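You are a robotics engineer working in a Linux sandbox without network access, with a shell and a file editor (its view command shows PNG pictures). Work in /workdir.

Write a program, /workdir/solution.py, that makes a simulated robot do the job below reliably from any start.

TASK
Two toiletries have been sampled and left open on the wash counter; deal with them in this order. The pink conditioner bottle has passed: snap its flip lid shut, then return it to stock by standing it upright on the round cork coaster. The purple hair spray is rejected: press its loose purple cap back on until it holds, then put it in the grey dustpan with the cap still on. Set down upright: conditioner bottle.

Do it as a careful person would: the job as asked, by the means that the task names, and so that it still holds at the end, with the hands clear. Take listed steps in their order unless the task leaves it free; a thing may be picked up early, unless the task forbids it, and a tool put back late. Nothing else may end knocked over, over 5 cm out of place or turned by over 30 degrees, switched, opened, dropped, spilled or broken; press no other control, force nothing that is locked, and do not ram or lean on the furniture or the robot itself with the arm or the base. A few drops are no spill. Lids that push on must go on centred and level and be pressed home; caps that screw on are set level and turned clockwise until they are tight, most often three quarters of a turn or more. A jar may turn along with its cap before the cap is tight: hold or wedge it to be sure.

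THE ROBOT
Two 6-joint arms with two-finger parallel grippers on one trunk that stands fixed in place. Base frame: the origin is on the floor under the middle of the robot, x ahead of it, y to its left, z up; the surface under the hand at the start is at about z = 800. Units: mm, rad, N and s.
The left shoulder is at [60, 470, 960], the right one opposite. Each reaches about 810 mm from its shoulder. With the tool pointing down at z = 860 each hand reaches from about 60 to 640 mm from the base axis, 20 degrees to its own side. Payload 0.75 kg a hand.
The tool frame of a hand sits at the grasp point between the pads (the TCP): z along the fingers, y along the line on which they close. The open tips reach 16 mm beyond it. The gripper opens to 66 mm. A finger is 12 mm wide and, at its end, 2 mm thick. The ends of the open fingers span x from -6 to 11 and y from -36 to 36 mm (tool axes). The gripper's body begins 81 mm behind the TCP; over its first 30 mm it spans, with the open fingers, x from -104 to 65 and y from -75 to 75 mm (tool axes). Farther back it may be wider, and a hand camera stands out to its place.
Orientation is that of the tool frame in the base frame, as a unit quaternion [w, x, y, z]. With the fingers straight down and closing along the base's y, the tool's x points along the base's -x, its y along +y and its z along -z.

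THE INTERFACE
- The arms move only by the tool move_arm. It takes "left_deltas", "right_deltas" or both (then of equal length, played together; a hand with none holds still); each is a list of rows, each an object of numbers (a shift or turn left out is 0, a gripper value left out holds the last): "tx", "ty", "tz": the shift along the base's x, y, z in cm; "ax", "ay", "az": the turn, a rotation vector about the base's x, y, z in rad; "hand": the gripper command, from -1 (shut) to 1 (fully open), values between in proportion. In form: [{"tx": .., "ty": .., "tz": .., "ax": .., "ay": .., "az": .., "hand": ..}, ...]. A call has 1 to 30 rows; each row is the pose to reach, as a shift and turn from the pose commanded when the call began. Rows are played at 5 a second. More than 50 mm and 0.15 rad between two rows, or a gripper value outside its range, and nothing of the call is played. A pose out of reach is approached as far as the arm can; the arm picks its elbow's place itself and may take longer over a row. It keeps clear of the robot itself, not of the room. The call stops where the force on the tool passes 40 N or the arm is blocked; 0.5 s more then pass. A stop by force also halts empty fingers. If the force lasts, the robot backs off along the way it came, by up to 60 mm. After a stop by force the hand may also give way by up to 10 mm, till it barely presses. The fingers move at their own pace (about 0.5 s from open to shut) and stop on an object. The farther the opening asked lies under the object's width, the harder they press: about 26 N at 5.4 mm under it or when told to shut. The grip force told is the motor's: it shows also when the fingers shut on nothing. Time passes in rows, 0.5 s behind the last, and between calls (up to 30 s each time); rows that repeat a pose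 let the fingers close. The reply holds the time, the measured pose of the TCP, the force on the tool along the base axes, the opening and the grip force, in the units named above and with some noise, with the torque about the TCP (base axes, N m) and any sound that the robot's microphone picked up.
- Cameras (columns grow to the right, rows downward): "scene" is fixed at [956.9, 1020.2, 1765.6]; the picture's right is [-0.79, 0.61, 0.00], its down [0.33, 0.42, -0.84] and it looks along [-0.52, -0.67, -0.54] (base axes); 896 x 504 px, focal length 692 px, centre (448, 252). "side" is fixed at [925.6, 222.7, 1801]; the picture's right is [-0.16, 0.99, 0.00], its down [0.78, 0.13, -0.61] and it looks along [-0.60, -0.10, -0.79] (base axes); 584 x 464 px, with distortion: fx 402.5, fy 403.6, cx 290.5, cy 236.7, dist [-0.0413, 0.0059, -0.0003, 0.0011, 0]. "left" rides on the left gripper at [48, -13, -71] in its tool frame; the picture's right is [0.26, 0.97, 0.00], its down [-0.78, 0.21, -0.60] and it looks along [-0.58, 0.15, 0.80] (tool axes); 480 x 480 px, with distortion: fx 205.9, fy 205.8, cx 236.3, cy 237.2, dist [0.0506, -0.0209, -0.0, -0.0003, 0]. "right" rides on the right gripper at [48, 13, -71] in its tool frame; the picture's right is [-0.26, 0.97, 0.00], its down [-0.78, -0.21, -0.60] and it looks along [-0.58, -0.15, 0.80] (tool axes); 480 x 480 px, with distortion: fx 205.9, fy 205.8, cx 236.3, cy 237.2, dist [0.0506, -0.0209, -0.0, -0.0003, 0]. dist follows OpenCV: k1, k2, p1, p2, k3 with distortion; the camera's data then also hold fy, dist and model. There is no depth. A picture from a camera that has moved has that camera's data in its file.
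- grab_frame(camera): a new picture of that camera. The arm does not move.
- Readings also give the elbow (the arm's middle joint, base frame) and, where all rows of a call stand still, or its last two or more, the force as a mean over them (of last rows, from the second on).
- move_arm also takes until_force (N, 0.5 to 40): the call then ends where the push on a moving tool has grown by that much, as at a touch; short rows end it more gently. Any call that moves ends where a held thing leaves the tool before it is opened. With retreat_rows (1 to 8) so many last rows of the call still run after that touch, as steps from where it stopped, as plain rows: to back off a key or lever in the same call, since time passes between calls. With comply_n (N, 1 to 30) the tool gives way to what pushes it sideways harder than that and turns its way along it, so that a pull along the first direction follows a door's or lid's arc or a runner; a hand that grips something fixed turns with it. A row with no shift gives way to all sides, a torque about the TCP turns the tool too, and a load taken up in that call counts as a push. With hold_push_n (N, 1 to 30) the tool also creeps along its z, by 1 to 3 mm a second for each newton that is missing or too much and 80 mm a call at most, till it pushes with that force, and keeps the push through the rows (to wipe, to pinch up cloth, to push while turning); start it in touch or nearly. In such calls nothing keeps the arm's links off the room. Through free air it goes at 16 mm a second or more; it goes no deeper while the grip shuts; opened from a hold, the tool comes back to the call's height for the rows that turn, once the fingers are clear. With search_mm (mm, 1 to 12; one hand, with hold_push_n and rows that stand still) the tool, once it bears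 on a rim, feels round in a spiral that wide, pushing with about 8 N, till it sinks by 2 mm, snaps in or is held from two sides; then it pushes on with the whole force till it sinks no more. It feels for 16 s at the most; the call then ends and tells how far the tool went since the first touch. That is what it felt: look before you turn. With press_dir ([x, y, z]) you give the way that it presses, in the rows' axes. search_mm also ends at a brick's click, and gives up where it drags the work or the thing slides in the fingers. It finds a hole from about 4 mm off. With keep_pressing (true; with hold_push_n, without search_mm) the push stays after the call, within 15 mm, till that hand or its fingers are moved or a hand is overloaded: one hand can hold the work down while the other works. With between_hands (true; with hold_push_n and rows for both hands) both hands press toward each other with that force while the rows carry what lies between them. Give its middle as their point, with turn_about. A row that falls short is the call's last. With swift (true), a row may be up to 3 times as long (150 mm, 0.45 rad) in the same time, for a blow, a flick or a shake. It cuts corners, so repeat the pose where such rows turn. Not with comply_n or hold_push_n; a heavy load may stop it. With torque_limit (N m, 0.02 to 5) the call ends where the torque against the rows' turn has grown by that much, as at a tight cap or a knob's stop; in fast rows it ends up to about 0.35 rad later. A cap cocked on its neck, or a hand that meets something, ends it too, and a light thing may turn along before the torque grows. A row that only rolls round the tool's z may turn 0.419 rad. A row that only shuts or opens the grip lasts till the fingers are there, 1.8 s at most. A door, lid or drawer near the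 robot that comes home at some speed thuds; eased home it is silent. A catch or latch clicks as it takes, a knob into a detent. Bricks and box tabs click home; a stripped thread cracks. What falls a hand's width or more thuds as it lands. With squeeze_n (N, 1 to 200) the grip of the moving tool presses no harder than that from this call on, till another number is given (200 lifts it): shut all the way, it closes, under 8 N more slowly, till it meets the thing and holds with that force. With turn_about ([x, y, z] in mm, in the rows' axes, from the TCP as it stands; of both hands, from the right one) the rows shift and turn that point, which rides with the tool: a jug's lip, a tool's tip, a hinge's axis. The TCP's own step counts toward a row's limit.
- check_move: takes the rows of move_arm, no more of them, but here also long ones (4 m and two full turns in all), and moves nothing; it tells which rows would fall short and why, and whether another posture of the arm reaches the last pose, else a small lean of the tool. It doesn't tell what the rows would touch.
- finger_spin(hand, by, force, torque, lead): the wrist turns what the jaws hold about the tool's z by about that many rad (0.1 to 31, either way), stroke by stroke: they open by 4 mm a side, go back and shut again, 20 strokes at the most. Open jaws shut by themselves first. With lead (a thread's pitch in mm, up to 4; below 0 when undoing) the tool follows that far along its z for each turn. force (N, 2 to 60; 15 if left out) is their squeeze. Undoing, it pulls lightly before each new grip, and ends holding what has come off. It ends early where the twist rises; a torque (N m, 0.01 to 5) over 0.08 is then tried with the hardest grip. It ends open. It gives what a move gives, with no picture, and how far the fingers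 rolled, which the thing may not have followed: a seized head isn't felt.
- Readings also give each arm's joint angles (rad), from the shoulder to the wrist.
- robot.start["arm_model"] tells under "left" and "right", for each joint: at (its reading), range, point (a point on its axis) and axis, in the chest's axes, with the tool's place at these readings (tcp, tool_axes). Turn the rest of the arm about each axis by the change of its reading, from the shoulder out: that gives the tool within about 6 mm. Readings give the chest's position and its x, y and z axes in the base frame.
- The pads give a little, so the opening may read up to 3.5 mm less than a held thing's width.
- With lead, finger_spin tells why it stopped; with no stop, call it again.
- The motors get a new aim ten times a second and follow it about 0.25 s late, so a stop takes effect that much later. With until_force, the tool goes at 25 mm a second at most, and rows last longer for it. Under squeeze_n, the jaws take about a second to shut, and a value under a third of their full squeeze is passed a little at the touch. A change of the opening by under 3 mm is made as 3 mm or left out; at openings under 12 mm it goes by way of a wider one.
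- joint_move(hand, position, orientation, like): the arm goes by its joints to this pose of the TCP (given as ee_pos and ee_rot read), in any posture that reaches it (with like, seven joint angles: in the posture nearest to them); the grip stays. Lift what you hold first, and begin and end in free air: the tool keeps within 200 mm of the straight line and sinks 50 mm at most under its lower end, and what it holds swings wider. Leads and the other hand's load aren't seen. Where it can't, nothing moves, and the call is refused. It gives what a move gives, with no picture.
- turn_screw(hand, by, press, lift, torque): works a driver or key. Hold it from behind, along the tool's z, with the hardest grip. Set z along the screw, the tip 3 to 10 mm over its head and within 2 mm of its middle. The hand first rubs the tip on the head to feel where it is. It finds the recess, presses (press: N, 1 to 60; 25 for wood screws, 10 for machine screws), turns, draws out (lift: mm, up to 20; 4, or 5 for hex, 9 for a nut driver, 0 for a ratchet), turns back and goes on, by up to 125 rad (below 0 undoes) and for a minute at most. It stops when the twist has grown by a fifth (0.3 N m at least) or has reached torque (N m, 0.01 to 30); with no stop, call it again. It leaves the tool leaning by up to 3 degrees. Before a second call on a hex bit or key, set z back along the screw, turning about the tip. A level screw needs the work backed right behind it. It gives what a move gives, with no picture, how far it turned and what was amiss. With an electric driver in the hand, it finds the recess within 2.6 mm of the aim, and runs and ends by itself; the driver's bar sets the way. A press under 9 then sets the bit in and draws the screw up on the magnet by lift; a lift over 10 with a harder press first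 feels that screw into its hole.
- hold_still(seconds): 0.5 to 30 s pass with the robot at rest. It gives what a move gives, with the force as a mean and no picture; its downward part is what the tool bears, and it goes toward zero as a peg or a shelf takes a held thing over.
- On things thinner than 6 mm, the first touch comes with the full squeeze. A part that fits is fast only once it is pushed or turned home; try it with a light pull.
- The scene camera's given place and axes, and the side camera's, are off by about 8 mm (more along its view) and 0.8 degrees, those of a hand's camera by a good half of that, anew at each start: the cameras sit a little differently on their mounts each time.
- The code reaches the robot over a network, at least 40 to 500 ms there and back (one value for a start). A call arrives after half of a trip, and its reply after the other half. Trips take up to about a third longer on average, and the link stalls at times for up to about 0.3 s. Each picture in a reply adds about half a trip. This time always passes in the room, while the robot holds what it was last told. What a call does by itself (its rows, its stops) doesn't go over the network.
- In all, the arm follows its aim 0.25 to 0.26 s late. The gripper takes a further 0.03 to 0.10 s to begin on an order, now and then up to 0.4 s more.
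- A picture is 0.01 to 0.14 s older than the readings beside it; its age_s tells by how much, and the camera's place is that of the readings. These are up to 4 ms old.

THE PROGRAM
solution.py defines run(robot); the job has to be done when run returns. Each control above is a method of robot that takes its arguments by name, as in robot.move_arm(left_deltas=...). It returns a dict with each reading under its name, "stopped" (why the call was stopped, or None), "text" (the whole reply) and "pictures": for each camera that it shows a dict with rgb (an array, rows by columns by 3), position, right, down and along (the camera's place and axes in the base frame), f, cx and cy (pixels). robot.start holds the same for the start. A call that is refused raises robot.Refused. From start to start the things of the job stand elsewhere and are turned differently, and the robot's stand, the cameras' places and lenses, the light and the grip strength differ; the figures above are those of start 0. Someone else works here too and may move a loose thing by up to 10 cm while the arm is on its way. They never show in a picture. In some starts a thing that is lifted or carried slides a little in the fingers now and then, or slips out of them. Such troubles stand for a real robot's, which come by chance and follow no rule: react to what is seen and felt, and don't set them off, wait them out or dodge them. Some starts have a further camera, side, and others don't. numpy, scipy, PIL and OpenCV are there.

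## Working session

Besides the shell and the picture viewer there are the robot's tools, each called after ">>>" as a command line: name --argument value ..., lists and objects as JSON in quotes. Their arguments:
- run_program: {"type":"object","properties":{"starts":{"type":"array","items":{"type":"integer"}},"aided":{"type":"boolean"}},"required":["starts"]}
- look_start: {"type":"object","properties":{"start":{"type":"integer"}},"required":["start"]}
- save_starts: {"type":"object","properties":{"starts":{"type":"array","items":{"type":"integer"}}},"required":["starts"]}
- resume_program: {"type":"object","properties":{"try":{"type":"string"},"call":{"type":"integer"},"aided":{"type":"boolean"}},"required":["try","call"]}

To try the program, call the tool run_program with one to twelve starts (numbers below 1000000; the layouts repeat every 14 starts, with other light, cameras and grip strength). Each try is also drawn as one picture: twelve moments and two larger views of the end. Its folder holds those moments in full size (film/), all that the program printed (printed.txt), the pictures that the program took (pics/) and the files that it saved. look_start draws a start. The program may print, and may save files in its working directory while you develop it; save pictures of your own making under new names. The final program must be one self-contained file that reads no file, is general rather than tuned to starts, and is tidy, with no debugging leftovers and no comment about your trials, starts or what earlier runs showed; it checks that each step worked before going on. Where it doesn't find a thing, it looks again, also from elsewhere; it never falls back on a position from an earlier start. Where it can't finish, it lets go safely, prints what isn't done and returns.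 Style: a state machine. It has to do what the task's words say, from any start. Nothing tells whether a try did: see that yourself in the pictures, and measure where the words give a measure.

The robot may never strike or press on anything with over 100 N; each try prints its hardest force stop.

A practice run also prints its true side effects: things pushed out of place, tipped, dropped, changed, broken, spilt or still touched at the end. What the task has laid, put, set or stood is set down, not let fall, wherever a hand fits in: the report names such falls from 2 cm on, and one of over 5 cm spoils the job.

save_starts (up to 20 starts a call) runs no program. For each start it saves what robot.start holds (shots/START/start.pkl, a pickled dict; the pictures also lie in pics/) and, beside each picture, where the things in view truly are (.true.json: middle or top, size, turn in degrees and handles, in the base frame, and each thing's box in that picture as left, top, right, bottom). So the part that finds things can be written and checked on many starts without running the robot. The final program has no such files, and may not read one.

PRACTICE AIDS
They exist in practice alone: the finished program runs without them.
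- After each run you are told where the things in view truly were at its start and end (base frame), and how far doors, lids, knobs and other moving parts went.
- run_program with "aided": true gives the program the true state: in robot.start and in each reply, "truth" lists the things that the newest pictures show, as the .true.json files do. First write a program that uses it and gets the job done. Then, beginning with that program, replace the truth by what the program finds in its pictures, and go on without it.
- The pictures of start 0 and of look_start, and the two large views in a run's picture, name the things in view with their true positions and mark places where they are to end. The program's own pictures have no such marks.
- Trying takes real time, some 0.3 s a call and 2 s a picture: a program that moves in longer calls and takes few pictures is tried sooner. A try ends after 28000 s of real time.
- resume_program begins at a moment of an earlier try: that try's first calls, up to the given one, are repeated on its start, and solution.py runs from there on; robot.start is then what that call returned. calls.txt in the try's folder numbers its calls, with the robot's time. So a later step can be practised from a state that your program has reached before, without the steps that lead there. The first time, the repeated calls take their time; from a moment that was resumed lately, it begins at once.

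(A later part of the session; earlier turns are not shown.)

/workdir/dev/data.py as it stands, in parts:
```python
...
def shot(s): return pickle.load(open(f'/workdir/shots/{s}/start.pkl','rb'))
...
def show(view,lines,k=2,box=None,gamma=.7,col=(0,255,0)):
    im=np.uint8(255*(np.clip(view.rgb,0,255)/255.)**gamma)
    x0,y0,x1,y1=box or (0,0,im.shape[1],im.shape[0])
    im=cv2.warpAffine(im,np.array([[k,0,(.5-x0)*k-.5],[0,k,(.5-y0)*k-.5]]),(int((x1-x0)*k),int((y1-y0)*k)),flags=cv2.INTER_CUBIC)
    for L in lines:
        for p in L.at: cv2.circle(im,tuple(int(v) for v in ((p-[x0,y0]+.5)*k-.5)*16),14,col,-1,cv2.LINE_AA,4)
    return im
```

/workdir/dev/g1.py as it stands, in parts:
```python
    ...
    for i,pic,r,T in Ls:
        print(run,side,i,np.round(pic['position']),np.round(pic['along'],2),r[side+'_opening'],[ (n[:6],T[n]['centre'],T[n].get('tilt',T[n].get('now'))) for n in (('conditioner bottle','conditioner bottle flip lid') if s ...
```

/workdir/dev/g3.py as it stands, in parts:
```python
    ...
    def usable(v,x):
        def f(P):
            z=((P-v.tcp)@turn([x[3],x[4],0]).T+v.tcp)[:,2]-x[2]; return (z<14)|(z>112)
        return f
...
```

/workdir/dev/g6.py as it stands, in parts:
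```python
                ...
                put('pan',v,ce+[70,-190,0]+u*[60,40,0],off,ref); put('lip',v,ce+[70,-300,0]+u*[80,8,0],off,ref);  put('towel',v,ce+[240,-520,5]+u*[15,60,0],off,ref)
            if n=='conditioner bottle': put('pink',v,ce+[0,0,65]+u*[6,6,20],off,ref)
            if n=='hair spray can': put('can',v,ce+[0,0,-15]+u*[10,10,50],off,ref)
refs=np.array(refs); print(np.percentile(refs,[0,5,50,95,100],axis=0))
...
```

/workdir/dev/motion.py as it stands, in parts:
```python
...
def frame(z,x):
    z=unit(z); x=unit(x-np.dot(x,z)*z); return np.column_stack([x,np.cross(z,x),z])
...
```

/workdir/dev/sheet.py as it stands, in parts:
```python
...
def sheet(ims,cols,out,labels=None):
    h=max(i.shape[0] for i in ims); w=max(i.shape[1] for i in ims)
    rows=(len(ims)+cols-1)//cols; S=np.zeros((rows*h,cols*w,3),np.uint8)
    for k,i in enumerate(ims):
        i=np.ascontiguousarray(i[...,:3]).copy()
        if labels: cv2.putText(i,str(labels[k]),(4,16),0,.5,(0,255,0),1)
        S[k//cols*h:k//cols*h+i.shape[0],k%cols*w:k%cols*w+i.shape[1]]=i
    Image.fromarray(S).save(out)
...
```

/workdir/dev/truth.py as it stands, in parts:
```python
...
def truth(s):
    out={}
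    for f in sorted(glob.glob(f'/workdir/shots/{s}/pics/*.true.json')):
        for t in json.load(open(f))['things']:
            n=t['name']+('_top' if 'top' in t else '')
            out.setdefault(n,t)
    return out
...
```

View /workdir/dev/s.png

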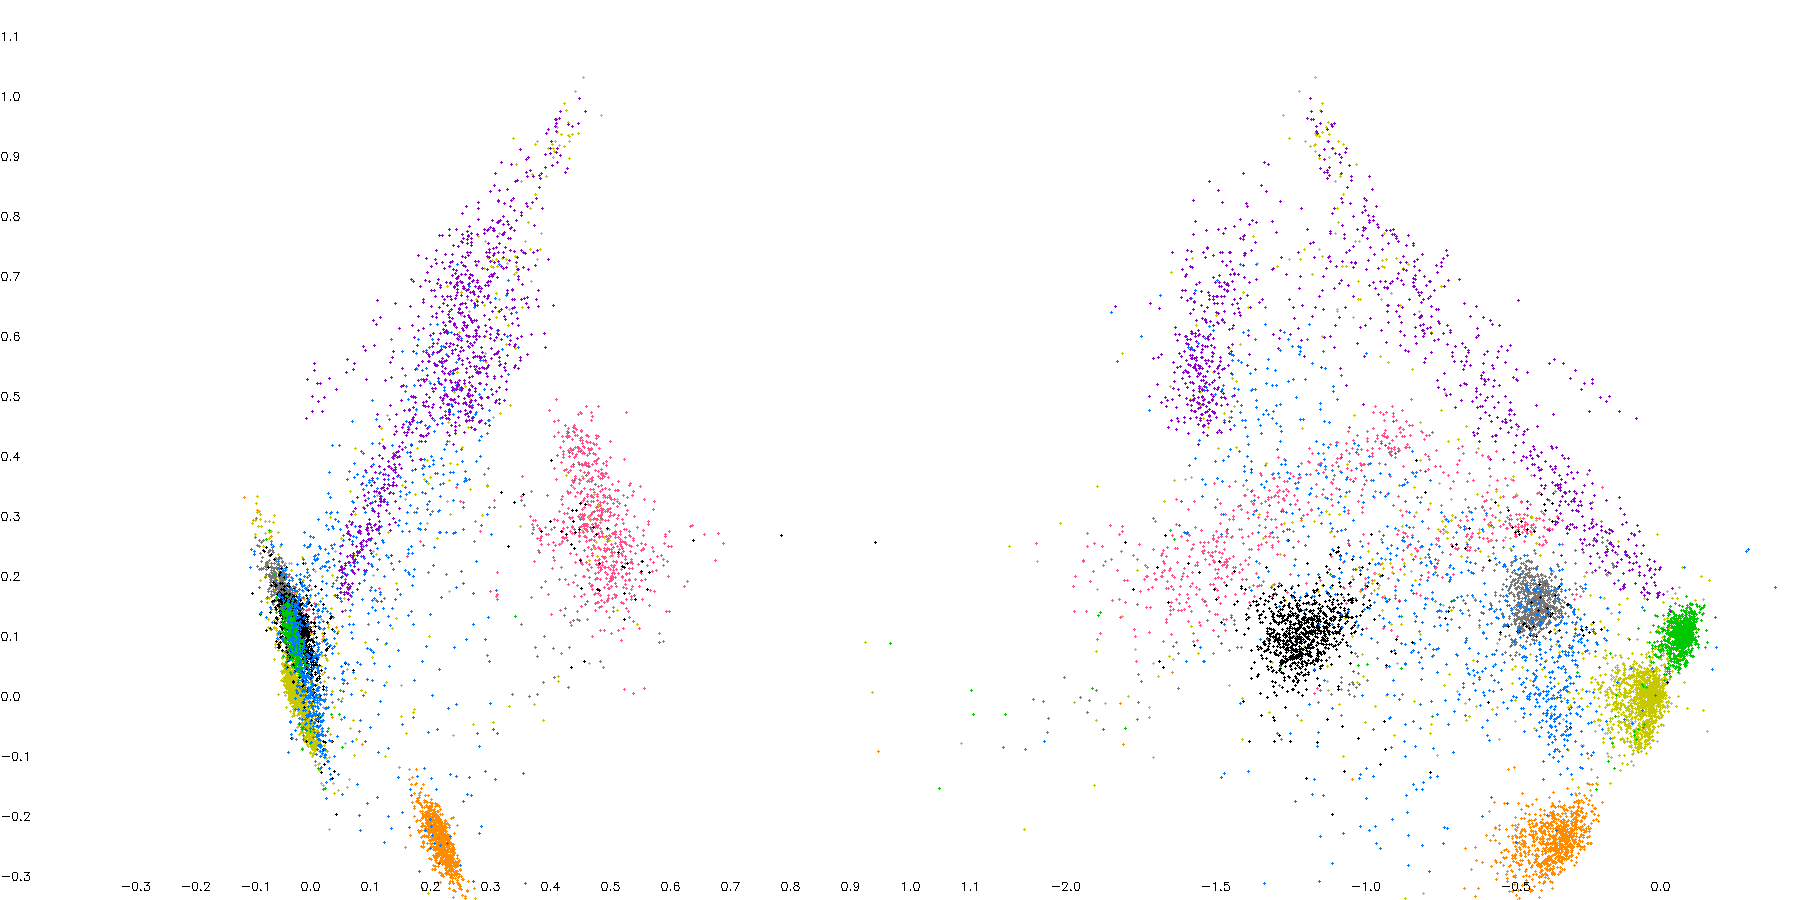

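```bash
cd /workdir; cat > dev/p1_vision.py <<'E'
"""Shut the conditioner and stand it on the coaster; cap the hair spray and put it in the dustpan.

Things are found by their colours and then measured by fitting their outlines to the pictures.
Lengths are in mm and angles in rad, in the robot's base frame.
"""
from dataclasses import dataclass, replace

import cv2
import numpy as np
from scipy.spatial.transform import Rotation

COUNTER = 800.0
WORK_AREA = ((200, 720), (-620, 520))
UP = np.array([0.0, 0.0, 1.0])
DEG = np.pi / 180


# ---------------------------------------------------------------- geometry

def unit(v):
    return np.asarray(v, float) / np.linalg.norm(v)


def heading(yaw):
    return np.array([np.cos(yaw), np.sin(yaw), 0.0])


def bearing(v):
    return np.arctan2(v[1], v[0])


def apart(a, b):
    """Distance between two points, seen from above."""
    return np.hypot(a[0] - b[0], a[1] - b[1])


def turn(vector):
    return cv2.Rodrigues(np.asarray(vector, float))[0]


def rotvec(matrix):
    return Rotation.from_matrix(matrix).as_rotvec()


def tool(yaw, pitch):
    """Orientation of a hand that points along yaw, raised by pitch from straight down."""
    return Rotation.from_euler("ZY", [yaw, np.pi - pitch]).as_matrix()


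def ramp(x, low, high):
    return np.clip((x - low) / (high - low), 0, 1)


def grid(*axes):
    return np.stack(np.meshgrid(*axes, indexing="ij"), -1).reshape(-1, len(axes)).astype(float)


# ---------------------------------------------------------------- shapes
# A shape is a list of convex parts, each an array of points, standing on z = 0.

def rings(*levels):
    """Convex part through the rings (z, radius) or (z, half depth, half width, squareness)."""
    angle = np.linspace(0, 2 * np.pi, 40, endpoint=False)
    circle = np.c_[np.cos(angle), np.sin(angle)]
    points = []
    for z, *size in levels:
        depth, width, power = size if len(size) == 3 else (size[0], size[0], 2)
        ring = np.sign(circle) * np.abs(circle) ** (2 / power) * [depth, width]
        points.append(np.c_[ring, np.full(len(ring), z)])
    return np.concatenate(points)


def finger(opening, side, whole=False):
    """One finger in the tool frame: its tapering end, or all of it."""
    points = [grid([-1.9, 7.8], [0, 2], [16.5]), grid([-16.8, 16.4], [4, 19.5], [-25])]
    if whole:
        points.append(grid([-20, 24], [2, 45], [-55]))
    return (np.concatenate(points) + [0, opening / 2, 0]) * [1, side, 1]


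@dataclass(frozen=True, eq=False)
class Kind:
    """What a thing looks like. Each probe is (weight, colour, points that should show it)."""
    name: str
    parts: list
    colour: str
    probes: list
    radius: float
    height: float
    round: bool = True
    layered: bool = False


HINGE = np.array([21.0, 0.0, 196.0])
FLIP_LID = rings((194.3, 20.4), (203.4, 20.4), (204.8, 19.2)) - HINGE
LID_MIDDLE = 3.6
CAP_SEAT = 122.5

BOTTLE = Kind(
    "conditioner bottle",
    [rings((0, 19.7, 34.6, 2.5), (6, 22.2, 38, 2.5), (137, 22.2, 38, 2.5), (147, 20.7, 36.8, 2.5),
           (157, 17.4, 30.4, 2.4)),
     rings((157, 17.4, 30.4, 2.4), (168, 19.6, 21.7, 2.2), (180, 16.8)),
     rings((179.3, 20.4), (194.9, 20.4)),
     rings((194, 4.5), (200.2, 4.5))],
    "pink",
    [(0.8, "pink", grid([12], [-11, 0, 11], [135, 150, 165, 178, 190])),
     (0.2, "pink", grid([20], [-11, 0, 11], [6])),
     (-0.5, "pink", grid([0], [-50, 50], [20, 70, 120, 150, 175])),
     (-0.3, "pink", grid([50], [-12, 12], [-4]))],
    radius=38, height=237, round=False)

CAP = Kind(
    "purple cap",
    [rings((0, 22.8), (39, 23), (41.1, 22.2), (43, 20))],
    "purple",
    [(1.0, "purple", np.r_[grid([18], [-13, 0, 13], [7, 21, 35]), grid([-12, 5], [-11, 11], [43])]),
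     (-0.4, "purple", grid([0], [-33, 33], [10, 35])),
     (-0.7, "solid", np.r_[grid([36], [-12, 12], [-4]), grid([-32], [-12, 12], [51])])],
    radius=24, height=43)

CAN_BODY = rings((3, 22.6), (119, 22.6))
CAN_PROBES = [(0.45, "solid", grid([16], [-14, 0, 14], [10, 30, 50, 70, 90, 110])),
              (0.25, "purple", grid([19], [-12, 0, 12], [114])),
              (0.15, "purple", grid([19], [-12, 0, 12], [8])),
              (-0.45, "solid", grid([0], [-33, 33], [25, 55, 85, 115])),
              (-0.15, "purple", grid([36], [-12, 12], [-4]))]

CAN = Kind(
    "hair spray",
    [CAN_BODY, rings((119, 22.6), (122, 22.2), (131, 19.4), (138.5, 16.1), (142, 16.1)),
     rings((146, 6.8), (154, 6.8))],
    None,
    CAN_PROBES + [(0.15, "solid", grid([14], [-9, 0, 9], [130])),
                  (-0.6, "purple", grid([-4, 6], [-7, 7], [140, 152]))],
    radius=24, height=154, layered=True)

CAPPED_CAN = Kind(
    "capped hair spray",
    [np.r_[CAN_BODY, CAP.parts[0] + CAP_SEAT * UP]],
    None,
    CAN_PROBES + [(0.5, "purple", grid([18], [-12, 0, 12], [132, 145, 158])),
                  (-0.3, "purple", grid([-32], [-12, 12], [174]))],
    radius=24, height=166)

COASTER = Kind(
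    "coaster",
    [rings((0, 50), (6, 50))],
    "cork",
    [(1.0, "cork", rings((6, 41))[::2]), (-1.0, "cork", rings((3, 61))[::2])],
    radius=50, height=6)

PAN_LIP, PAN_BACK, PAN_END, PAN_HALF_WIDTH = -133.5, 84.0, 208.0, 121.0
DUSTPAN = Kind(
    "dustpan",
    [np.r_[grid([PAN_LIP], [-122, 122], [0, 2]), grid([PAN_BACK], [-119, 119], [0, 48]),
           grid([35], [-120, 120], [48])],
     np.r_[grid([80], [-9.5, 9.5], [40, 50]), grid([198], [-9.5, 9.5], [47, 57]),
           grid([PAN_END], [-4, 4], [53])]],
    "solid",
    [(0.6, "grey", grid([-70, -35, 0, 30], [-80, -40, 0, 40, 80], [5])),
     (0.4, "dark", grid([-122, -103], [-100, -50, 0, 50, 100], [3])),
     (-0.4, "solid", np.r_[grid([-152], [-100, -50, 0, 50, 100], [0]), grid([-115], [-140, 140], [0])])],
    radius=120, height=64, round=False)


@dataclass
class Thing:
    """A thing as last seen: the middle of its foot, its yaw and the angle of its flip lid."""
    kind: Kind
    foot: np.ndarray
    yaw: float = 0.0
    lid: float = 0.0
    lean: np.ndarray = None
    quality: float = 0.0

    def point(self, local):
        return self.foot + np.asarray(local, float) @ turn(self.yaw * UP).T

    def local(self, point):
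        return (point - self.foot) @ turn(self.yaw * UP)


# ---------------------------------------------------------------- pictures

def lookup(image, pixels):
    """Values of an image at any array of pixel positions; zero outside it."""
    flat = pixels.reshape(len(pixels), -1, 2).astype(np.float32)
    blocks = [cv2.remap(image, flat[i:i + 30000], None, cv2.INTER_LINEAR) for i in range(0, len(flat), 30000)]
    return np.concatenate(blocks).reshape(pixels.shape[:-1] + image.shape[2:])


class View:
    """A picture freed of distortion, with maps of the colours that matter.

    For a hand's camera, arm supplies the true place of the camera on the hand, the fingers that
    hide part of the picture, and the lean by which the hand differs from its readings.
    """

    def __init__(self, picture, arm=None):
        self.focal = np.array([picture["f"], picture.get("fy", picture["f"])])
        self.centre = np.array([picture["cx"], picture["cy"]])
        self.axes = np.array([picture["right"], picture["down"], picture["along"]], float)
        self.origin = np.array(picture["position"], float)
        rgb = np.asarray(picture["rgb"])[..., :3].astype(np.float32)
        free = np.ones(rgb.shape[:2], np.float32)
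        if picture.get("dist") is not None:
            lens = np.r_[np.c_[np.diag(self.focal), self.centre], [[0, 0, 1]]]
            rgb, free = (cv2.undistort(a, lens, np.array(picture["dist"], float)) for a in (rgb, free))
        self.rgb = cv2.GaussianBlur(rgb, (0, 0), 0.7)
        self.free = (free > 0.99).astype(np.float32)
        self.arm, self.pivot, self.lean = arm, self.origin, np.zeros(2)
        if arm and arm.mount is not None:
            self.pivot, self.lean = arm.pos, arm.lean
            self.origin = self.origin + arm.read_rot @ arm.mount
            for side in (1, -1):
                corners = self.project(arm.pos + finger(arm.opening, side, whole=True) @ arm.read_rot.T)
                cv2.fillConvexPoly(self.free, cv2.convexHull(np.int32(corners)), 0)
        self.colours = self.classify()

    def project(self, points):
        seen = (points - self.origin) @ self.axes.T
        return seen[..., :2] / np.maximum(seen[..., 2:], 8.0) * self.focal + self.centre

    def tilted(self, points, lean):
        """Where points appear to lie for a hand that leans by so much more than it reads."""
        return self.pivot + (points - self.pivot) @ turn([lean[0], lean[1], 0])

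    def classify(self):
        """Colour maps from 0 to 1, judged against the bare counter so that the light cancels."""
        log = np.log(self.rgb + 4)
        tone = np.dstack([log[..., 0] - log[..., 1], log[..., 2] - log[..., 1], log[..., 1]])
        pixels = self.project(grid(np.arange(240, 620, 8), np.arange(-500, 400, 8), [COUNTER]))
        samples = lookup(tone, pixels)[lookup(self.free, pixels) > 0.99]
        samples = samples[np.abs(samples[:, 0] + 0.27 * samples[:, 1]) < 0.22]
        if len(samples) < 200:
            samples = tone[::8, ::8].reshape(-1, 3)
        counter = np.median(samples[samples[:, 2] >= np.percentile(samples[:, 2], 70)], axis=0)
        red, blue, light = np.moveaxis(tone - counter, 2, 0)
        tint = red + 0.27 * blue
        plain = ramp(tint, 0.12, 0.06)
        maps = {
            "pink": ramp(tint, 0.2, 0.35) * ramp(red - 0.8 * blue, 0, 0.1) * ramp(blue, -0.1, 0.05),
            "purple": ramp(tint, 0.07, 0.2) * ramp(blue - red, -0.03, 0.08),
            "cork": ramp(tint, 0.06, 0.12) * ramp(blue, -0.06, -0.15) * ramp(light, -1.0, -0.75),
            "grey": plain * ramp(light, -0.9, -0.7) * ramp(light, -0.1, -0.25) * ramp(blue, 0.0, 0.08),
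            "dark": plain * ramp(light, -0.6, -0.85) * ramp(light, -1.9, -1.6),
            "solid": 1 - plain * ramp(light, -0.4, -0.17),
        }
        return {name: (value * self.free).astype(np.float32) for name, value in maps.items()}


class Outline:
    """Points along the visible outline of a shape, with the picture's edges across them."""

    def __init__(self, view, parts, layered=False, skip=None):
        points = np.concatenate(parts)
        pixels = view.project(points).astype(np.float32)
        starts = np.cumsum([0] + [len(part) for part in parts])
        hulls = [i + cv2.convexHull(pixels[i:j], returnPoints=False)[:, 0] for i, j in zip(starts, starts[1:])]
        a, b = np.concatenate(hulls), np.concatenate([np.roll(hull, -1) for hull in hulls])
        step = pixels[b] - pixels[a]
        length = np.linalg.norm(step, axis=1) + 1e-6
        normal = step[:, ::-1] * [1, -1] / length[:, None]
        length = np.minimum(length, 600)
        ends = np.cumsum(length)
        marks = np.arange(0, ends[-1], 2.0)
        edge = np.searchsorted(ends, marks)
        share = ((ends[edge] - marks) / length[edge])[:, None]
        at = pixels[b[edge]] - share * step[edge]

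        firsts = np.cumsum([0] + [len(hull) for hull in hulls[:-1]])
        beyond = (at + 0.7 * normal[edge]) @ normal.T - (pixels[a] * normal).sum(1)
        clear = np.maximum.reduceat(beyond, firsts, axis=1) > 0
        if layered:
            clear[:, 0] = True
        keep = clear.all(1)
        if skip is not None:
            keep &= ~skip(skip.points[a[edge]] * share + skip.points[b[edge]] * (1 - share))
        for offset in (3, -3):
            keep &= lookup(view.free, at + offset * normal[edge]) > 0.99
        keep = np.flatnonzero(keep)
        keep = keep[::1 + len(keep) // 240]
        self.view, self.at, self.share = view, at[keep], share[keep]
        self.a, self.b, self.normal = a[edge[keep]], b[edge[keep]], normal[edge[keep]]

    def blend(self, values):
        """Values given at the shape's points, carried over to the points of the outline."""
        return values[self.a] * self.share + values[self.b] * (1 - self.share)

    def offsets(self, parts):
        """How far outward, in pixels, the outline's points lie when the shape has moved."""
        return ((self.blend(self.view.project(np.concatenate(parts))) - self.at) * self.normal).sum(1)

    def edges(self, reach, cue):
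        """Place and strength of the edges within reach; cue marks what the inside looks like."""
        steps = np.arange(-reach - 3, reach + 4)
        pixels = self.at[:, None] + steps[:, None] * self.normal[:, None]
        along = 1.5 * self.normal[:, None, ::-1] * [1, -1]
        rgb = sum(lookup(self.view.rgb, pixels + k * along) for k in (-1, 0, 1)) / 3
        change = np.linalg.norm(rgb[:, 2:] - rgb[:, :-2], axis=2)
        before, here, after = change[:, 1:-3], change[:, 2:-2], change[:, 3:-1]
        contrast = here / (rgb[:, 3:-3].mean(2) + 25)
        strength = contrast ** 2 / (contrast ** 2 + 0.12 ** 2) * ((here > before) & (here >= after))
        free = lookup(self.view.free, pixels)
        strength *= free[:, :-6] * free[:, 6:]
        if cue is not None:
            inside = lookup(cue, pixels)
            strength *= np.clip(0.2 + 1.5 * (inside[:, :-6] - inside[:, 6:]), 0.1, 1)
        peak = 0.5 * (before - after) / np.minimum(before - 2 * here + after, -1e-6)
        return steps[3:-3] + np.clip(peak, -0.5, 0.5), strength


def fit(view, shape, guess, spread, reach, cue=None, layered=False, usable=None):
    """Adjust the parameters of shape(), known to within spread, until its outline lies on edges.

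    Returns them with the share of the outline that found an edge.
    """
    guess, spread = np.array(guess, float), np.array(spread, float)
    free = np.flatnonzero(spread)
    x = guess.copy()
    for blurs in ((reach / 3, reach / 4, reach / 6), (reach / 6, 3, 2.5), (2, 1.5, 1.2), (1.2, 1, 1)):
        outline = Outline(view, shape(x), layered)
        view.last = outline
        if len(outline.at) < 16:
            return x, 0.0
        where, strength = outline.edges(int(3 * blurs[0] + 3), cue)
        use = np.ones(len(where)) if usable is None else usable(outline)
        slope = np.column_stack([100 * outline.offsets(shape(x + np.eye(len(x))[k] * spread / 100)) for k in free])
        strain, move = (x - guess)[free] / spread[free], np.zeros(len(free))
        for blur in np.maximum(np.repeat(blurs, 3), 1):
            miss = where - (slope @ move)[:, None]
            pull = strength * np.exp(-0.5 * (miss / blur) ** 2)
            found = use * pull.sum(1) / (pull.sum(1) + 0.15)
            weighted = slope.T * found * 0.3 / blur ** 2
            miss = (pull * miss).sum(1) / (pull.sum(1) + 1e-9)
            move += np.linalg.solve(weighted @ slope + np.eye(len(free)), weighted @ miss - strain - move)
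        x[free] += move * spread[free]
    return x, found.sum() / max(use.sum(), 16)


def colour_score(view, kind, feet, yaws, lean):
    """How well the colours agree with a thing at each of these places, and the share in view."""
    if kind is not DUSTPAN:
        yaws = np.arctan2(view.origin[1] - feet[:, 1], view.origin[0] - feet[:, 0])
    cos, sin = np.cos(yaws)[:, None], np.sin(yaws)[:, None]
    score, shown = np.zeros(len(feet)), np.zeros(len(feet))
    for weight, colour, points in kind.probes:
        x, y, z = points.T
        spots = feet[:, None] + np.dstack([x * cos - y * sin, x * sin + y * cos, z + 0 * cos])
        pixels = view.project(view.tilted(spots, lean))
        score += weight * lookup(view.colours[colour], pixels).mean(1)
        if weight > 0:
            shown += weight * lookup(view.free, pixels).mean(1)
    total = sum(weight for weight, _, _ in kind.probes if weight > 0)
    return score / total, shown / total


def measure(view, thing, slack=10.0, lean_slack=2 * DEG, yaw_slack=8 * DEG, lid_slack=8 * DEG):
    """The thing with its outline fitted to the view, starting from where it is thought to be."""
    kind = thing.kind

    def local_parts(lid):
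        return kind.parts + ([FLIP_LID @ turn([0, lid, 0]).T + HINGE] if kind is BOTTLE else [])

    def shape(x):
        spin = turn(x[5] * UP).T
        return [view.tilted(part @ spin + x[:3], x[3:5]) for part in local_parts(x[6])]

    def off_label(outline):
        height = outline.blend(np.concatenate(local_parts(thing.lid)))[:, 2]
        return ((height < 14) | (height > 112)).astype(float)

    on_hand = view.arm is not None
    lean = view.lean if thing.lean is None else thing.lean
    spread = [slack, slack, 7 * on_hand, lean_slack * on_hand, lean_slack * on_hand,
              yaw_slack * (not kind.round), lid_slack * (kind is BOTTLE)]
    distance = np.linalg.norm(thing.foot + kind.height / 2 * UP - view.origin)
    reach = np.clip(1.5 * slack * view.focal[0] / distance, 9, 36)
    x, on_edges = fit(view, shape, [*thing.foot, *lean, thing.yaw, thing.lid], spread, reach,
                      view.colours.get(kind.colour), kind.layered, off_label if kind is BOTTLE else None)
    score, shown = colour_score(view, kind, x[None, :3], x[5:6], x[3:5])
    found = Thing(kind, x[:3], x[5], x[6], x[3:5], on_edges)
    found.score, found.shown, found.outline = score[0], shown[0], view.last
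    return found


def search(view, kind, near=None, within=160):
    """The best match for a kind of thing standing on the counter, anywhere or near a point."""
    step = 12 if kind is DUSTPAN else 5
    yaws = np.arange(0, 360, 12) * DEG if kind is DUSTPAN else [0]
    places = grid(np.arange(*WORK_AREA[0], step), np.arange(*WORK_AREA[1], step), [COUNTER], yaws)
    if near is not None:
        places = places[apart(places.T, near) < within]
    colour = kind.probes[0][1]
    places = places[lookup(view.free, view.project(places[:, :3] + kind.height / 2 * UP)) > 0] if kind is DUSTPAN else places
    scores = colour_score(view, kind, places[:, :3], places[:, 3], view.lean)[0]
    matches = []
    for _ in range(3):
        best = np.argmax(scores)
        if scores[best] < 0.2:
            break
        foot, yaw = places[best, :3], places[best, 3]
        scores[apart(places.T, foot) < 25] = 0
        guesses = [(yaw, 0)]
        if kind is BOTTLE:
            guesses = grid(np.arange(0, 360, 30) * DEG, [0, 115 * DEG])
        for yaw, lid in guesses:
            matches.append(measure(view, Thing(kind, foot, yaw, lid), yaw_slack=15 * DEG))
        if kind is BOTTLE: break
    return max(matches, key=lambda m: m.quality * m.score, default=None)
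E
cat > dev/t1.py <<'E'
import sys,time; sys.path.insert(0,'dev')
from p1_vision import *; from data import shot,tcp,show,pickle; from truth import truth; from sheet import sheet
np.set_printoptions(precision=2,suppress=True,linewidth=170)
class FA:
    def __init__(s,r,side):
        s.pos,s.read_rot,s.opening=tcp(r,side); s.lean=np.zeros(2); s.mount=np.zeros(3)
def tru(s):
    T={}
    for k in range(s%14,60,14): T.update(truth(k))
    b=np.array(T['conditioner bottle']['centre'])
    return {BOTTLE:b,CAP:b+[-190,-350,0],CAN:np.array(T['hair spray can']['centre']),COASTER:b+[-180,50,0],DUSTPAN:b+[-110,-140,0]}
if __name__=='__main__':
  kinds=[globals()[k] for k in sys.argv[1].split(',')]; R={k:[] for k in kinds}; bad=[]
  for s in range(int(sys.argv[2]),int(sys.argv[3])):
    d=shot(s); T=tru(s)
    for c in('scene','side','right'):
        v=View(d['pictures'][c],FA(d,c) if c=='right' else None)
        for k in kinds:
            t0=time.time(); m=search(v,k); dt=time.time()-t0
            if m is None: R[k].append((s,c,-1,0,0,0,dt)); continue
            e=apart(m.foot,T[k]); R[k].append((s,c,e,m.quality,m.score,m.shown,dt,np.degrees(m.yaw),np.degrees(m.lid)))
            wrong=e>50 or (k is BOTTLE and (abs((m.yaw+np.pi)%(2*np.pi)-np.pi)>.3 or m.lid<1.5)) or (k is DUSTPAN and abs(m.yaw-np.pi/2)>.2)
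            R[k][-1]+=(wrong,)
            if (wrong and m.quality*m.score>.12) or (not wrong and m.quality*m.score<.25):
                L=m.outline
                if len(L.at):
                    ce=L.at.mean(0); r=max(60,np.ptp(L.at,axis=0).max()*.7); bad.append((show(v,[L],150/r,(ce[0]-r,ce[1]-r,ce[0]+r,ce[1]+r)),'%s %d %s e%.0f q%.2f s%.2f/%.2f'%('BAD' if wrong else 'low',s,c,e,m.quality,m.score,m.shown)))
  for k in kinds:
    ok=[r for r in R[k] if r[2]>=0 and not r[-1]]; no=[r for r in R[k] if r[2]>=0 and r[-1]]
    print(k.name,'ok',len(ok),'wrong',len(no),'none',len(R[k])-len(ok)-len(no),'time',np.mean([r[6] for r in R[k]]))
    print('  ok err/q/score pct',np.percentile([[r[2],r[3],r[4],r[3]*r[4]] for r in ok],[0,5,50,95,100],axis=0).T.tolist().__repr__() if 0 else np.percentile([[r[2],r[3],r[4],r[3]*r[4]] for r in ok],[0,5,50,95,100],axis=0).T.ravel())
    print('  wrong',[(r[0],r[1],int(r[2]),round(float(r[3]),2),round(float(r[4]),2)) for r in sorted(no,key=lambda r:-r[3]*r[4])[:10]])
  if bad: sheet([b[0] for b in bad[:30]],6,'dev/s.png',[b[1] for b in bad[:30]])
E
(python3 dev/t1.py CAP,CAN,COASTER 0 60)
```

```text
purple cap ok 175 wrong 4 none 1 time 0.04950424035390218
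  ok err/q/score pct [ 1.58  4.05 18.03 35.72 47.92  0.36  0.83  0.86  0.87  0.87  0.11  0.63  0.91  1.    1.    0.04  0.53  0.78  0.86  0.87]
  wrong [(30, 'right', 166, 0.77, 0.13), (2, 'right', 144, 0.33, 0.26), (16, 'right', 148, 0.35, 0.19), (44, 'right', 144, 0.37, 0.09)]
hair spray ok 152 wrong 28 none 0 time 0.1030646628803677
  ok err/q/score pct [ 1.14  3.47 17.16 37.85 47.58  0.6   0.73  0.82  0.85  0.85  0.35  0.48  0.77  0.89  0.94  0.3   0.39  0.63  0.74  0.79]
  wrong [(51, 'scene', 51, 0.84, 0.9), (53, 'scene', 54, 0.82, 0.76), (8, 'side', 541, 0.71, 0.6), (58, 'side', 482, 0.71, 0.56), (19, 'scene', 476, 0.77, 0.49), (8, 'right', 183, 0.41, 0.9), (12, 'right', 101, 0.46, 0.79), (50, 'right', 176, 0.4, 0.91), (21, 'right', 502, 0.59, 0.6), (25, 'right', 148, 0.39, 0.9)]
coaster ok 174 wrong 0 none 6 time 0.07782258987426757
  ok err/q/score pct [ 0.46  3.22 14.42 33.73 47.12  0.32  0.56  0.84  0.86  0.86  0.32  0.46  1.    1.    1.    0.11  0.33  0.84  0.86  0.86]
  wrong []
```

View /workdir/dev/s.png

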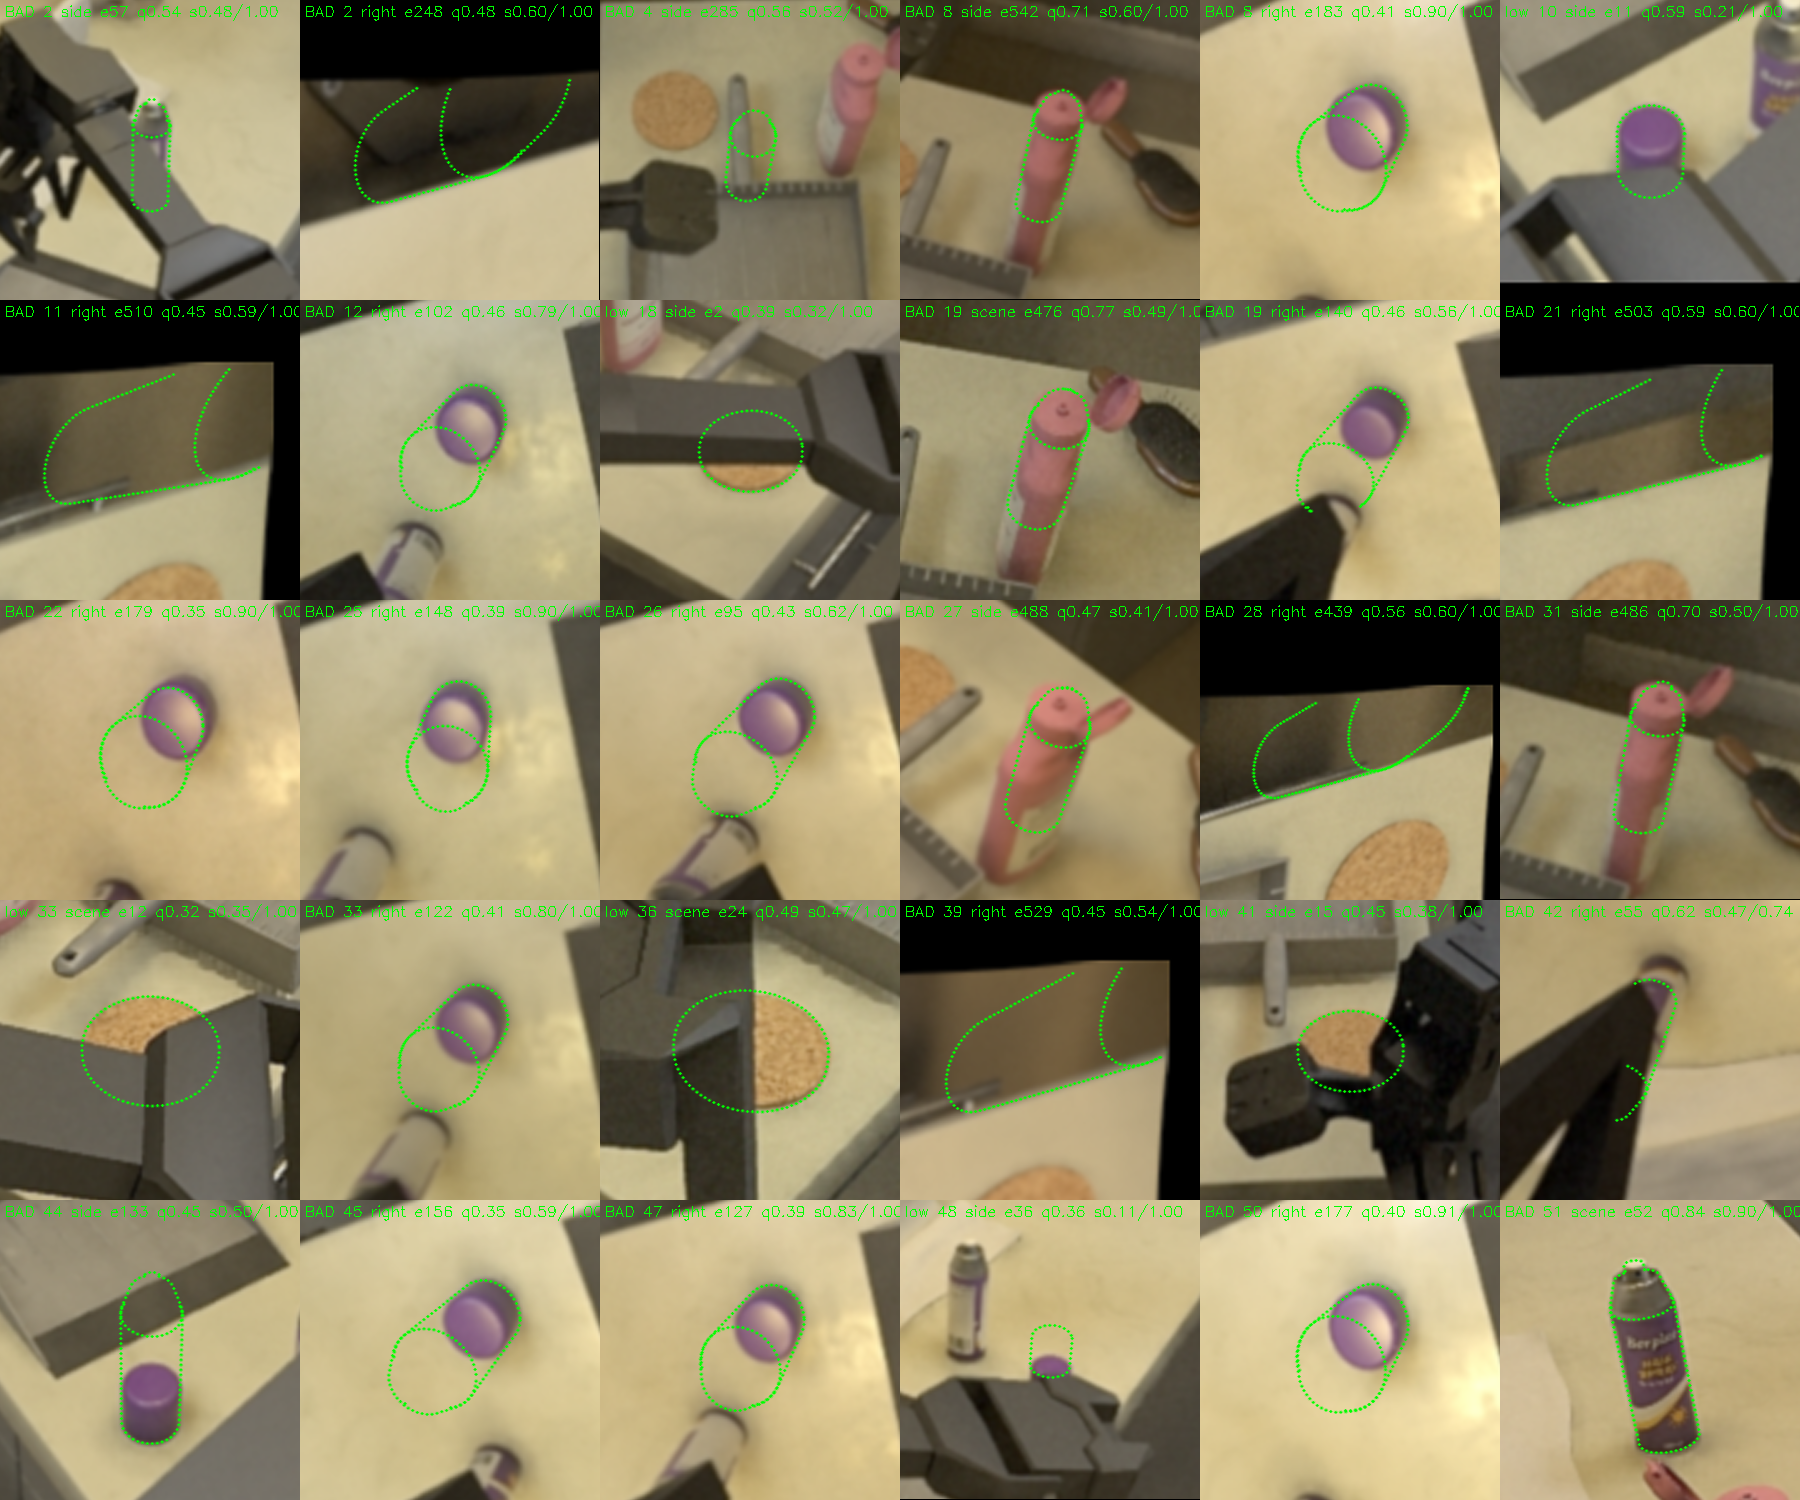

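```bash
cd /workdir; python3 - <<'E'
s=open('dev/p1_vision.py').read()
s=s.replace('''CAN_PROBES = [(0.45, "solid", grid([16], [-14, 0, 14], [10, 30, 50, 70, 90, 110])),
              (0.25, "purple", grid([19], [-12, 0, 12], [114])),
              (0.15, "purple", grid([19], [-12, 0, 12], [8])),
''','''CAN_FRONT = grid([16], [-14, 0, 14], [10, 30, 50, 70, 90, 110])
CAN_PROBES = [(0.35, "solid", CAN_FRONT),
              (-1.0, "pink", CAN_FRONT),
              (0.35, "purplish", grid([19], [-12, 0, 12], [114])),
              (0.2, "purplish", grid([19], [-12, 0, 12], [8])),
''')
s=s.replace('''        return {name: (value''','''        maps["purplish"] = cv2.dilate(ramp(tint, 0.05, 0.13) * ramp(blue - red, -0.05, 0.05), np.ones((3, 3)))
        return {name: (value''')
s=s.replace('(0.15, "solid", grid([14], [-9, 0, 9], [130]))','(0.2, "solid", grid([14], [-9, 0, 9], [130]))')
open('dev/p1_vision.py','w').write(s)
E
sed -i 's/wrong=e>50/wrong=e>60/' dev/t1.py; (python3 dev/t1.py CAN 0 60; cp dev/s.png dev/s1.png) & (sleep 1; python3 dev/t1.py BOTTLE,DUSTPAN 0 60); wait
```

```text
hair spray ok 161 wrong 19 none 0 time 0.1411726474761963
  ok err/q/score pct [ 1.16  3.23 17.48 42.66 57.5   0.54  0.72  0.82  0.84  0.86  0.35  0.47  0.81  0.93  1.    0.28  0.34  0.65  0.77  0.81]
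  wrong [(12, 'right', 101, 0.46, 0.87), (8, 'right', 184, 0.41, 0.97), (50, 'right', 176, 0.4, 0.97), (54, 'side', 111, 0.41, 0.94), (25, 'right', 148, 0.39, 0.98), (53, 'right', 138, 0.39, 0.99), (28, 'right', 343, 0.57, 0.62), (19, 'scene', 102, 0.39, 0.9), (54, 'right', 102, 0.4, 0.87), (47, 'right', 335, 0.58, 0.6)]
conditioner bottle ok 114 wrong 8 none 58 time 0.16616787248187595
  ok err/q/score pct [ 0.91  3.26 13.21 31.   39.8   0.59  0.67  0.76  0.8   0.81  0.68  0.76  0.93  0.99  1.    0.46  0.53  0.7   0.78  0.81]
  wrong [(33, 'scene', 12, 0.82, 0.96), (1, 'scene', 17, 0.76, 0.96), (37, 'side', 6, 0.78, 0.88), (1, 'side', 2, 0.7, 0.79), (0, 'side', 8, 0.71, 0.73), (48, 'side', 45, 0.42, 0.61), (36, 'right', 119, 0.17, 0.19), (57, 'right', 112, 0.2, 0.16)]
dustpan ok 170 wrong 10 none 0 time 0.31327408287260267
  ok err/q/score pct [ 1.06  3.43 13.57 34.39 50.3   0.3   0.43  0.66  0.79  0.84  0.49  0.6   0.91  1.    1.    0.23  0.3   0.6   0.74  0.79]
  wrong [(32, 'side', 78, 0.38, 0.51), (45, 'scene', 75, 0.31, 0.43), (52, 'right', 586, 0.31, 0.3), (16, 'right', 534, 0.26, 0.31), (44, 'right', 579, 0.28, 0.28), (10, 'right', 585, 0.19, 0.4), (30, 'right', 537, 0.26, 0.3), (2, 'right', 524, 0.25, 0.28), (48, 'side', 385, 0.19, 0.34), (23, 'side', 566, 0.22, 0.28)]
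```

View /workdir/dev/s.png

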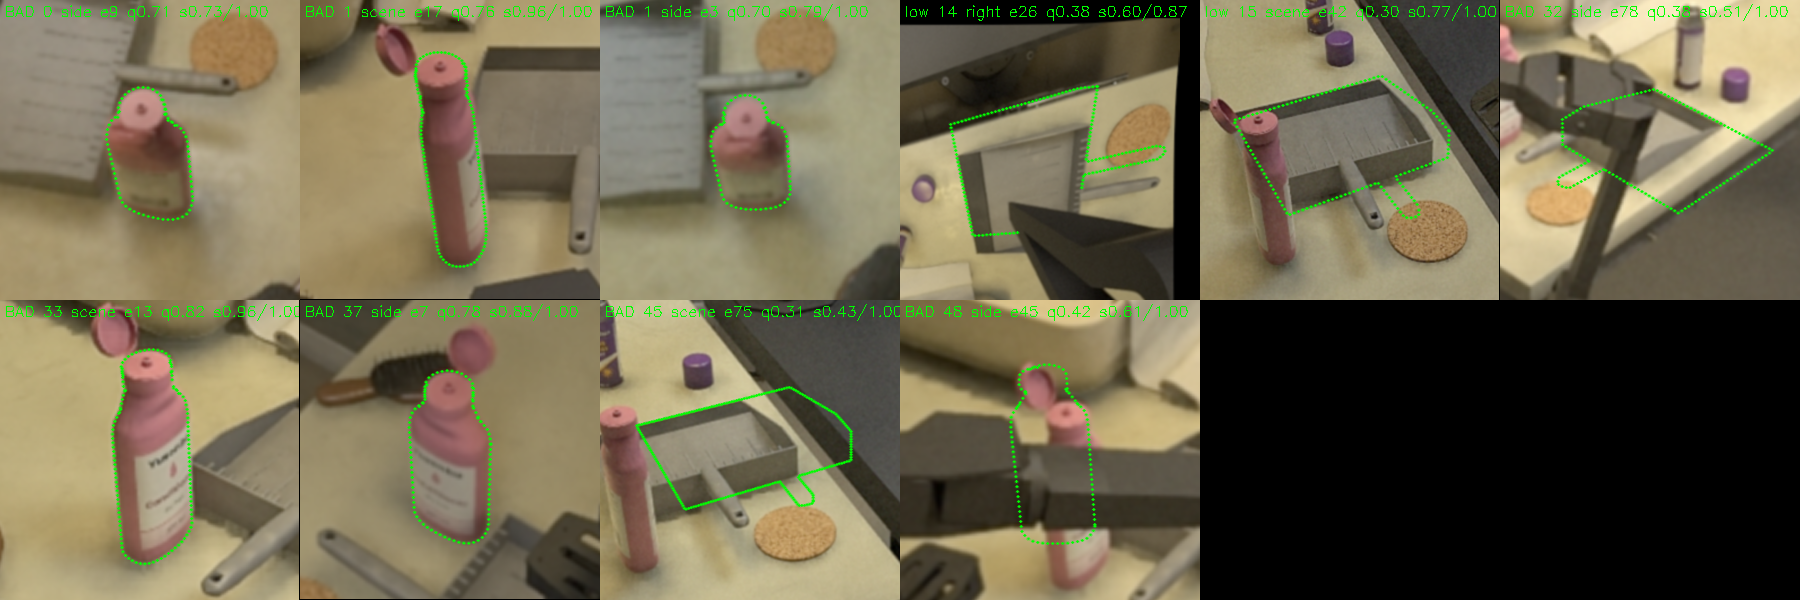

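```bash
cd /workdir; python3 - <<'E'
import pickle,numpy as np
d=pickle.load(open('shots/0/start.pkl','rb'))
print(d['arm_model']['left']['range']); print(d['text'][:1500]); print(d.keys())
log=pickle.load(open('runs/008_start0/log.pkl','rb'))
for e in log:
    if 'snap' in e[2].get('text',''): print(e[1],e[2]['text'],[k for k in e[2]])
E
```

```text
[[-3.05433, 3.05433], [-1.81514, 1.22173], [0.0, 0.0], [0.03491, 3.10669], [-3.05433, 3.05433], [-1.8326, 2.19911], [-3.05433, 3.05433]]
clock: 0.0
left_ee_pos: [284.5, 619.0, 1132.2]
left_ee_rot: [-0.013, -0.001, 1.0, -0.007]
left_force: [0.0, 0.5, 0.2]
left_moment: [-0.02, 0.0, -0.04]
left_opening: 66.0
left_gripper_force: 0.1
left_joint angles: [-0.585, -0.253, 0.0, 1.599, -0.003, 1.824, -0.583]
left_elbow: [46.1, 460.0, 1264.9]
right_ee_pos: [287.3, -207.1, 1175.7]
right_ee_rot: [-0.004, -0.001, 1.0, -0.004]
right_force: [-0.7, 0.9, -0.5]
right_moment: [0.02, -0.03, -0.02]
right_opening: 66.0
right_gripper_force: 0.0
right_joint angles: [0.859, 0.049, 0.0, 1.115, 0.0, 1.99, 0.855]
right_elbow: [108.0, -414.1, 1257.0]
chest position: [-0.0, -0.1, 959.9]
chest axes: [[1.0, 0.0, 0.0], [0.0, 1.0, 0.0], [0.0, 0.0, 1.0]]
dict_keys(['stopped', 'text', 'clock', 'left_ee_pos', 'left_ee_rot', 'left_force', 'left_moment', 'left_opening', 'left_gripper_force', 'left_joint angles', 'left_elbow', 'right_ee_pos', 'right_ee_rot', 'right_force', 'right_moment', 'right_opening', 'right_gripper_force', 'right_joint angles', 'right_elbow', 'chest position', 'chest axes', 'pictures', 'arm_model'])
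{'right_deltas': [{'tx': 0.059778079820455333, 'ty': 0.008381190045514585, 'tz': 0.1467072127648862, 'ax': 0.0011096081686200183, 'ay': -0.0036259614918216563, 'az': -0.00024302897760251346}, {'tx': -0.010907152504142915, 'ty': -0.02645167098315824, 'tz': -0.21772964919643983, 'ax': 0.0002669588883228317, 'ay': 0.0013439729094986157, 'az': -0.0019312589881922938}, {'tx': -0.08156697793122589, 'ty': -0.061277348012072255, 'tz': -0.5821406482463999, 'ax': -0.0005753193723334975, 'ay': 0.006313183567389795, 'az': -0.0036194650079214618}, {'tx': -0.1522005858740954, 'ty': -0.09609549466724161, 'tz': -0.9465259758626189, 'ax': -0.0014172250698029649, 'ay': 0.011281671313025926, 'az': -0.005307645451650833}]} clock: 31.0
left_ee_pos: [284.3, 618.9, 1132.6]
left_ee_rot: [-0.012, -0.002, 1.0, -0.009]
left_force: [-0.2, -0.2, -1.0]
left_moment: [0.06, 0.0, 0.02]
left_opening: 66.0
left_gripper_force: 0.0
left_joint angles: [-0.586, -0.251, 0.0, 1.597, 0.002, 1.827, -0.583]
left_elbow: [46.1, 460.0, 1264.9]
right_ee_pos: [435.9, -360.0, 951.3]
right_ee_rot: [0.395, -0.129, 0.908, 0.052]
right_force: [-5.1, -4.3, 15.4]
right_moment: [-0.3, -0.34, -0.07]
right_opening: 46.2
right_gripper_force: 26.1
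right_joint angles: [0.291, -0.182, 0.0, 2.388, -0.127, 0.119, 0.129]
right_elbow: [64.0, -469.0, 1266.0]
right joints allow a turn about the tool's z of: [2.967, -3.316]
chest position: [-0.3, 0.0, 959.9]
chest axes: [[1.0, 0.0, 0.0004], [0.0, 1.0, -0.0001], [-0.0004, 0.0001, 1.0]]
heard: snap ['stopped', 'text', 'clock', 'left_ee_pos', 'left_ee_rot', 'left_force', 'left_moment', 'left_opening', 'left_gripper_force', 'left_joint angles', 'left_elbow', 'right_ee_pos', 'right_ee_rot', 'right_force', 'right_moment', 'right_opening', 'right_gripper_force', 'right_joint angles', 'right_elbow', "right joints allow a turn about the tool's z of", 'chest position', 'chest axes', 'heard', 'truth', 'pictures']
```

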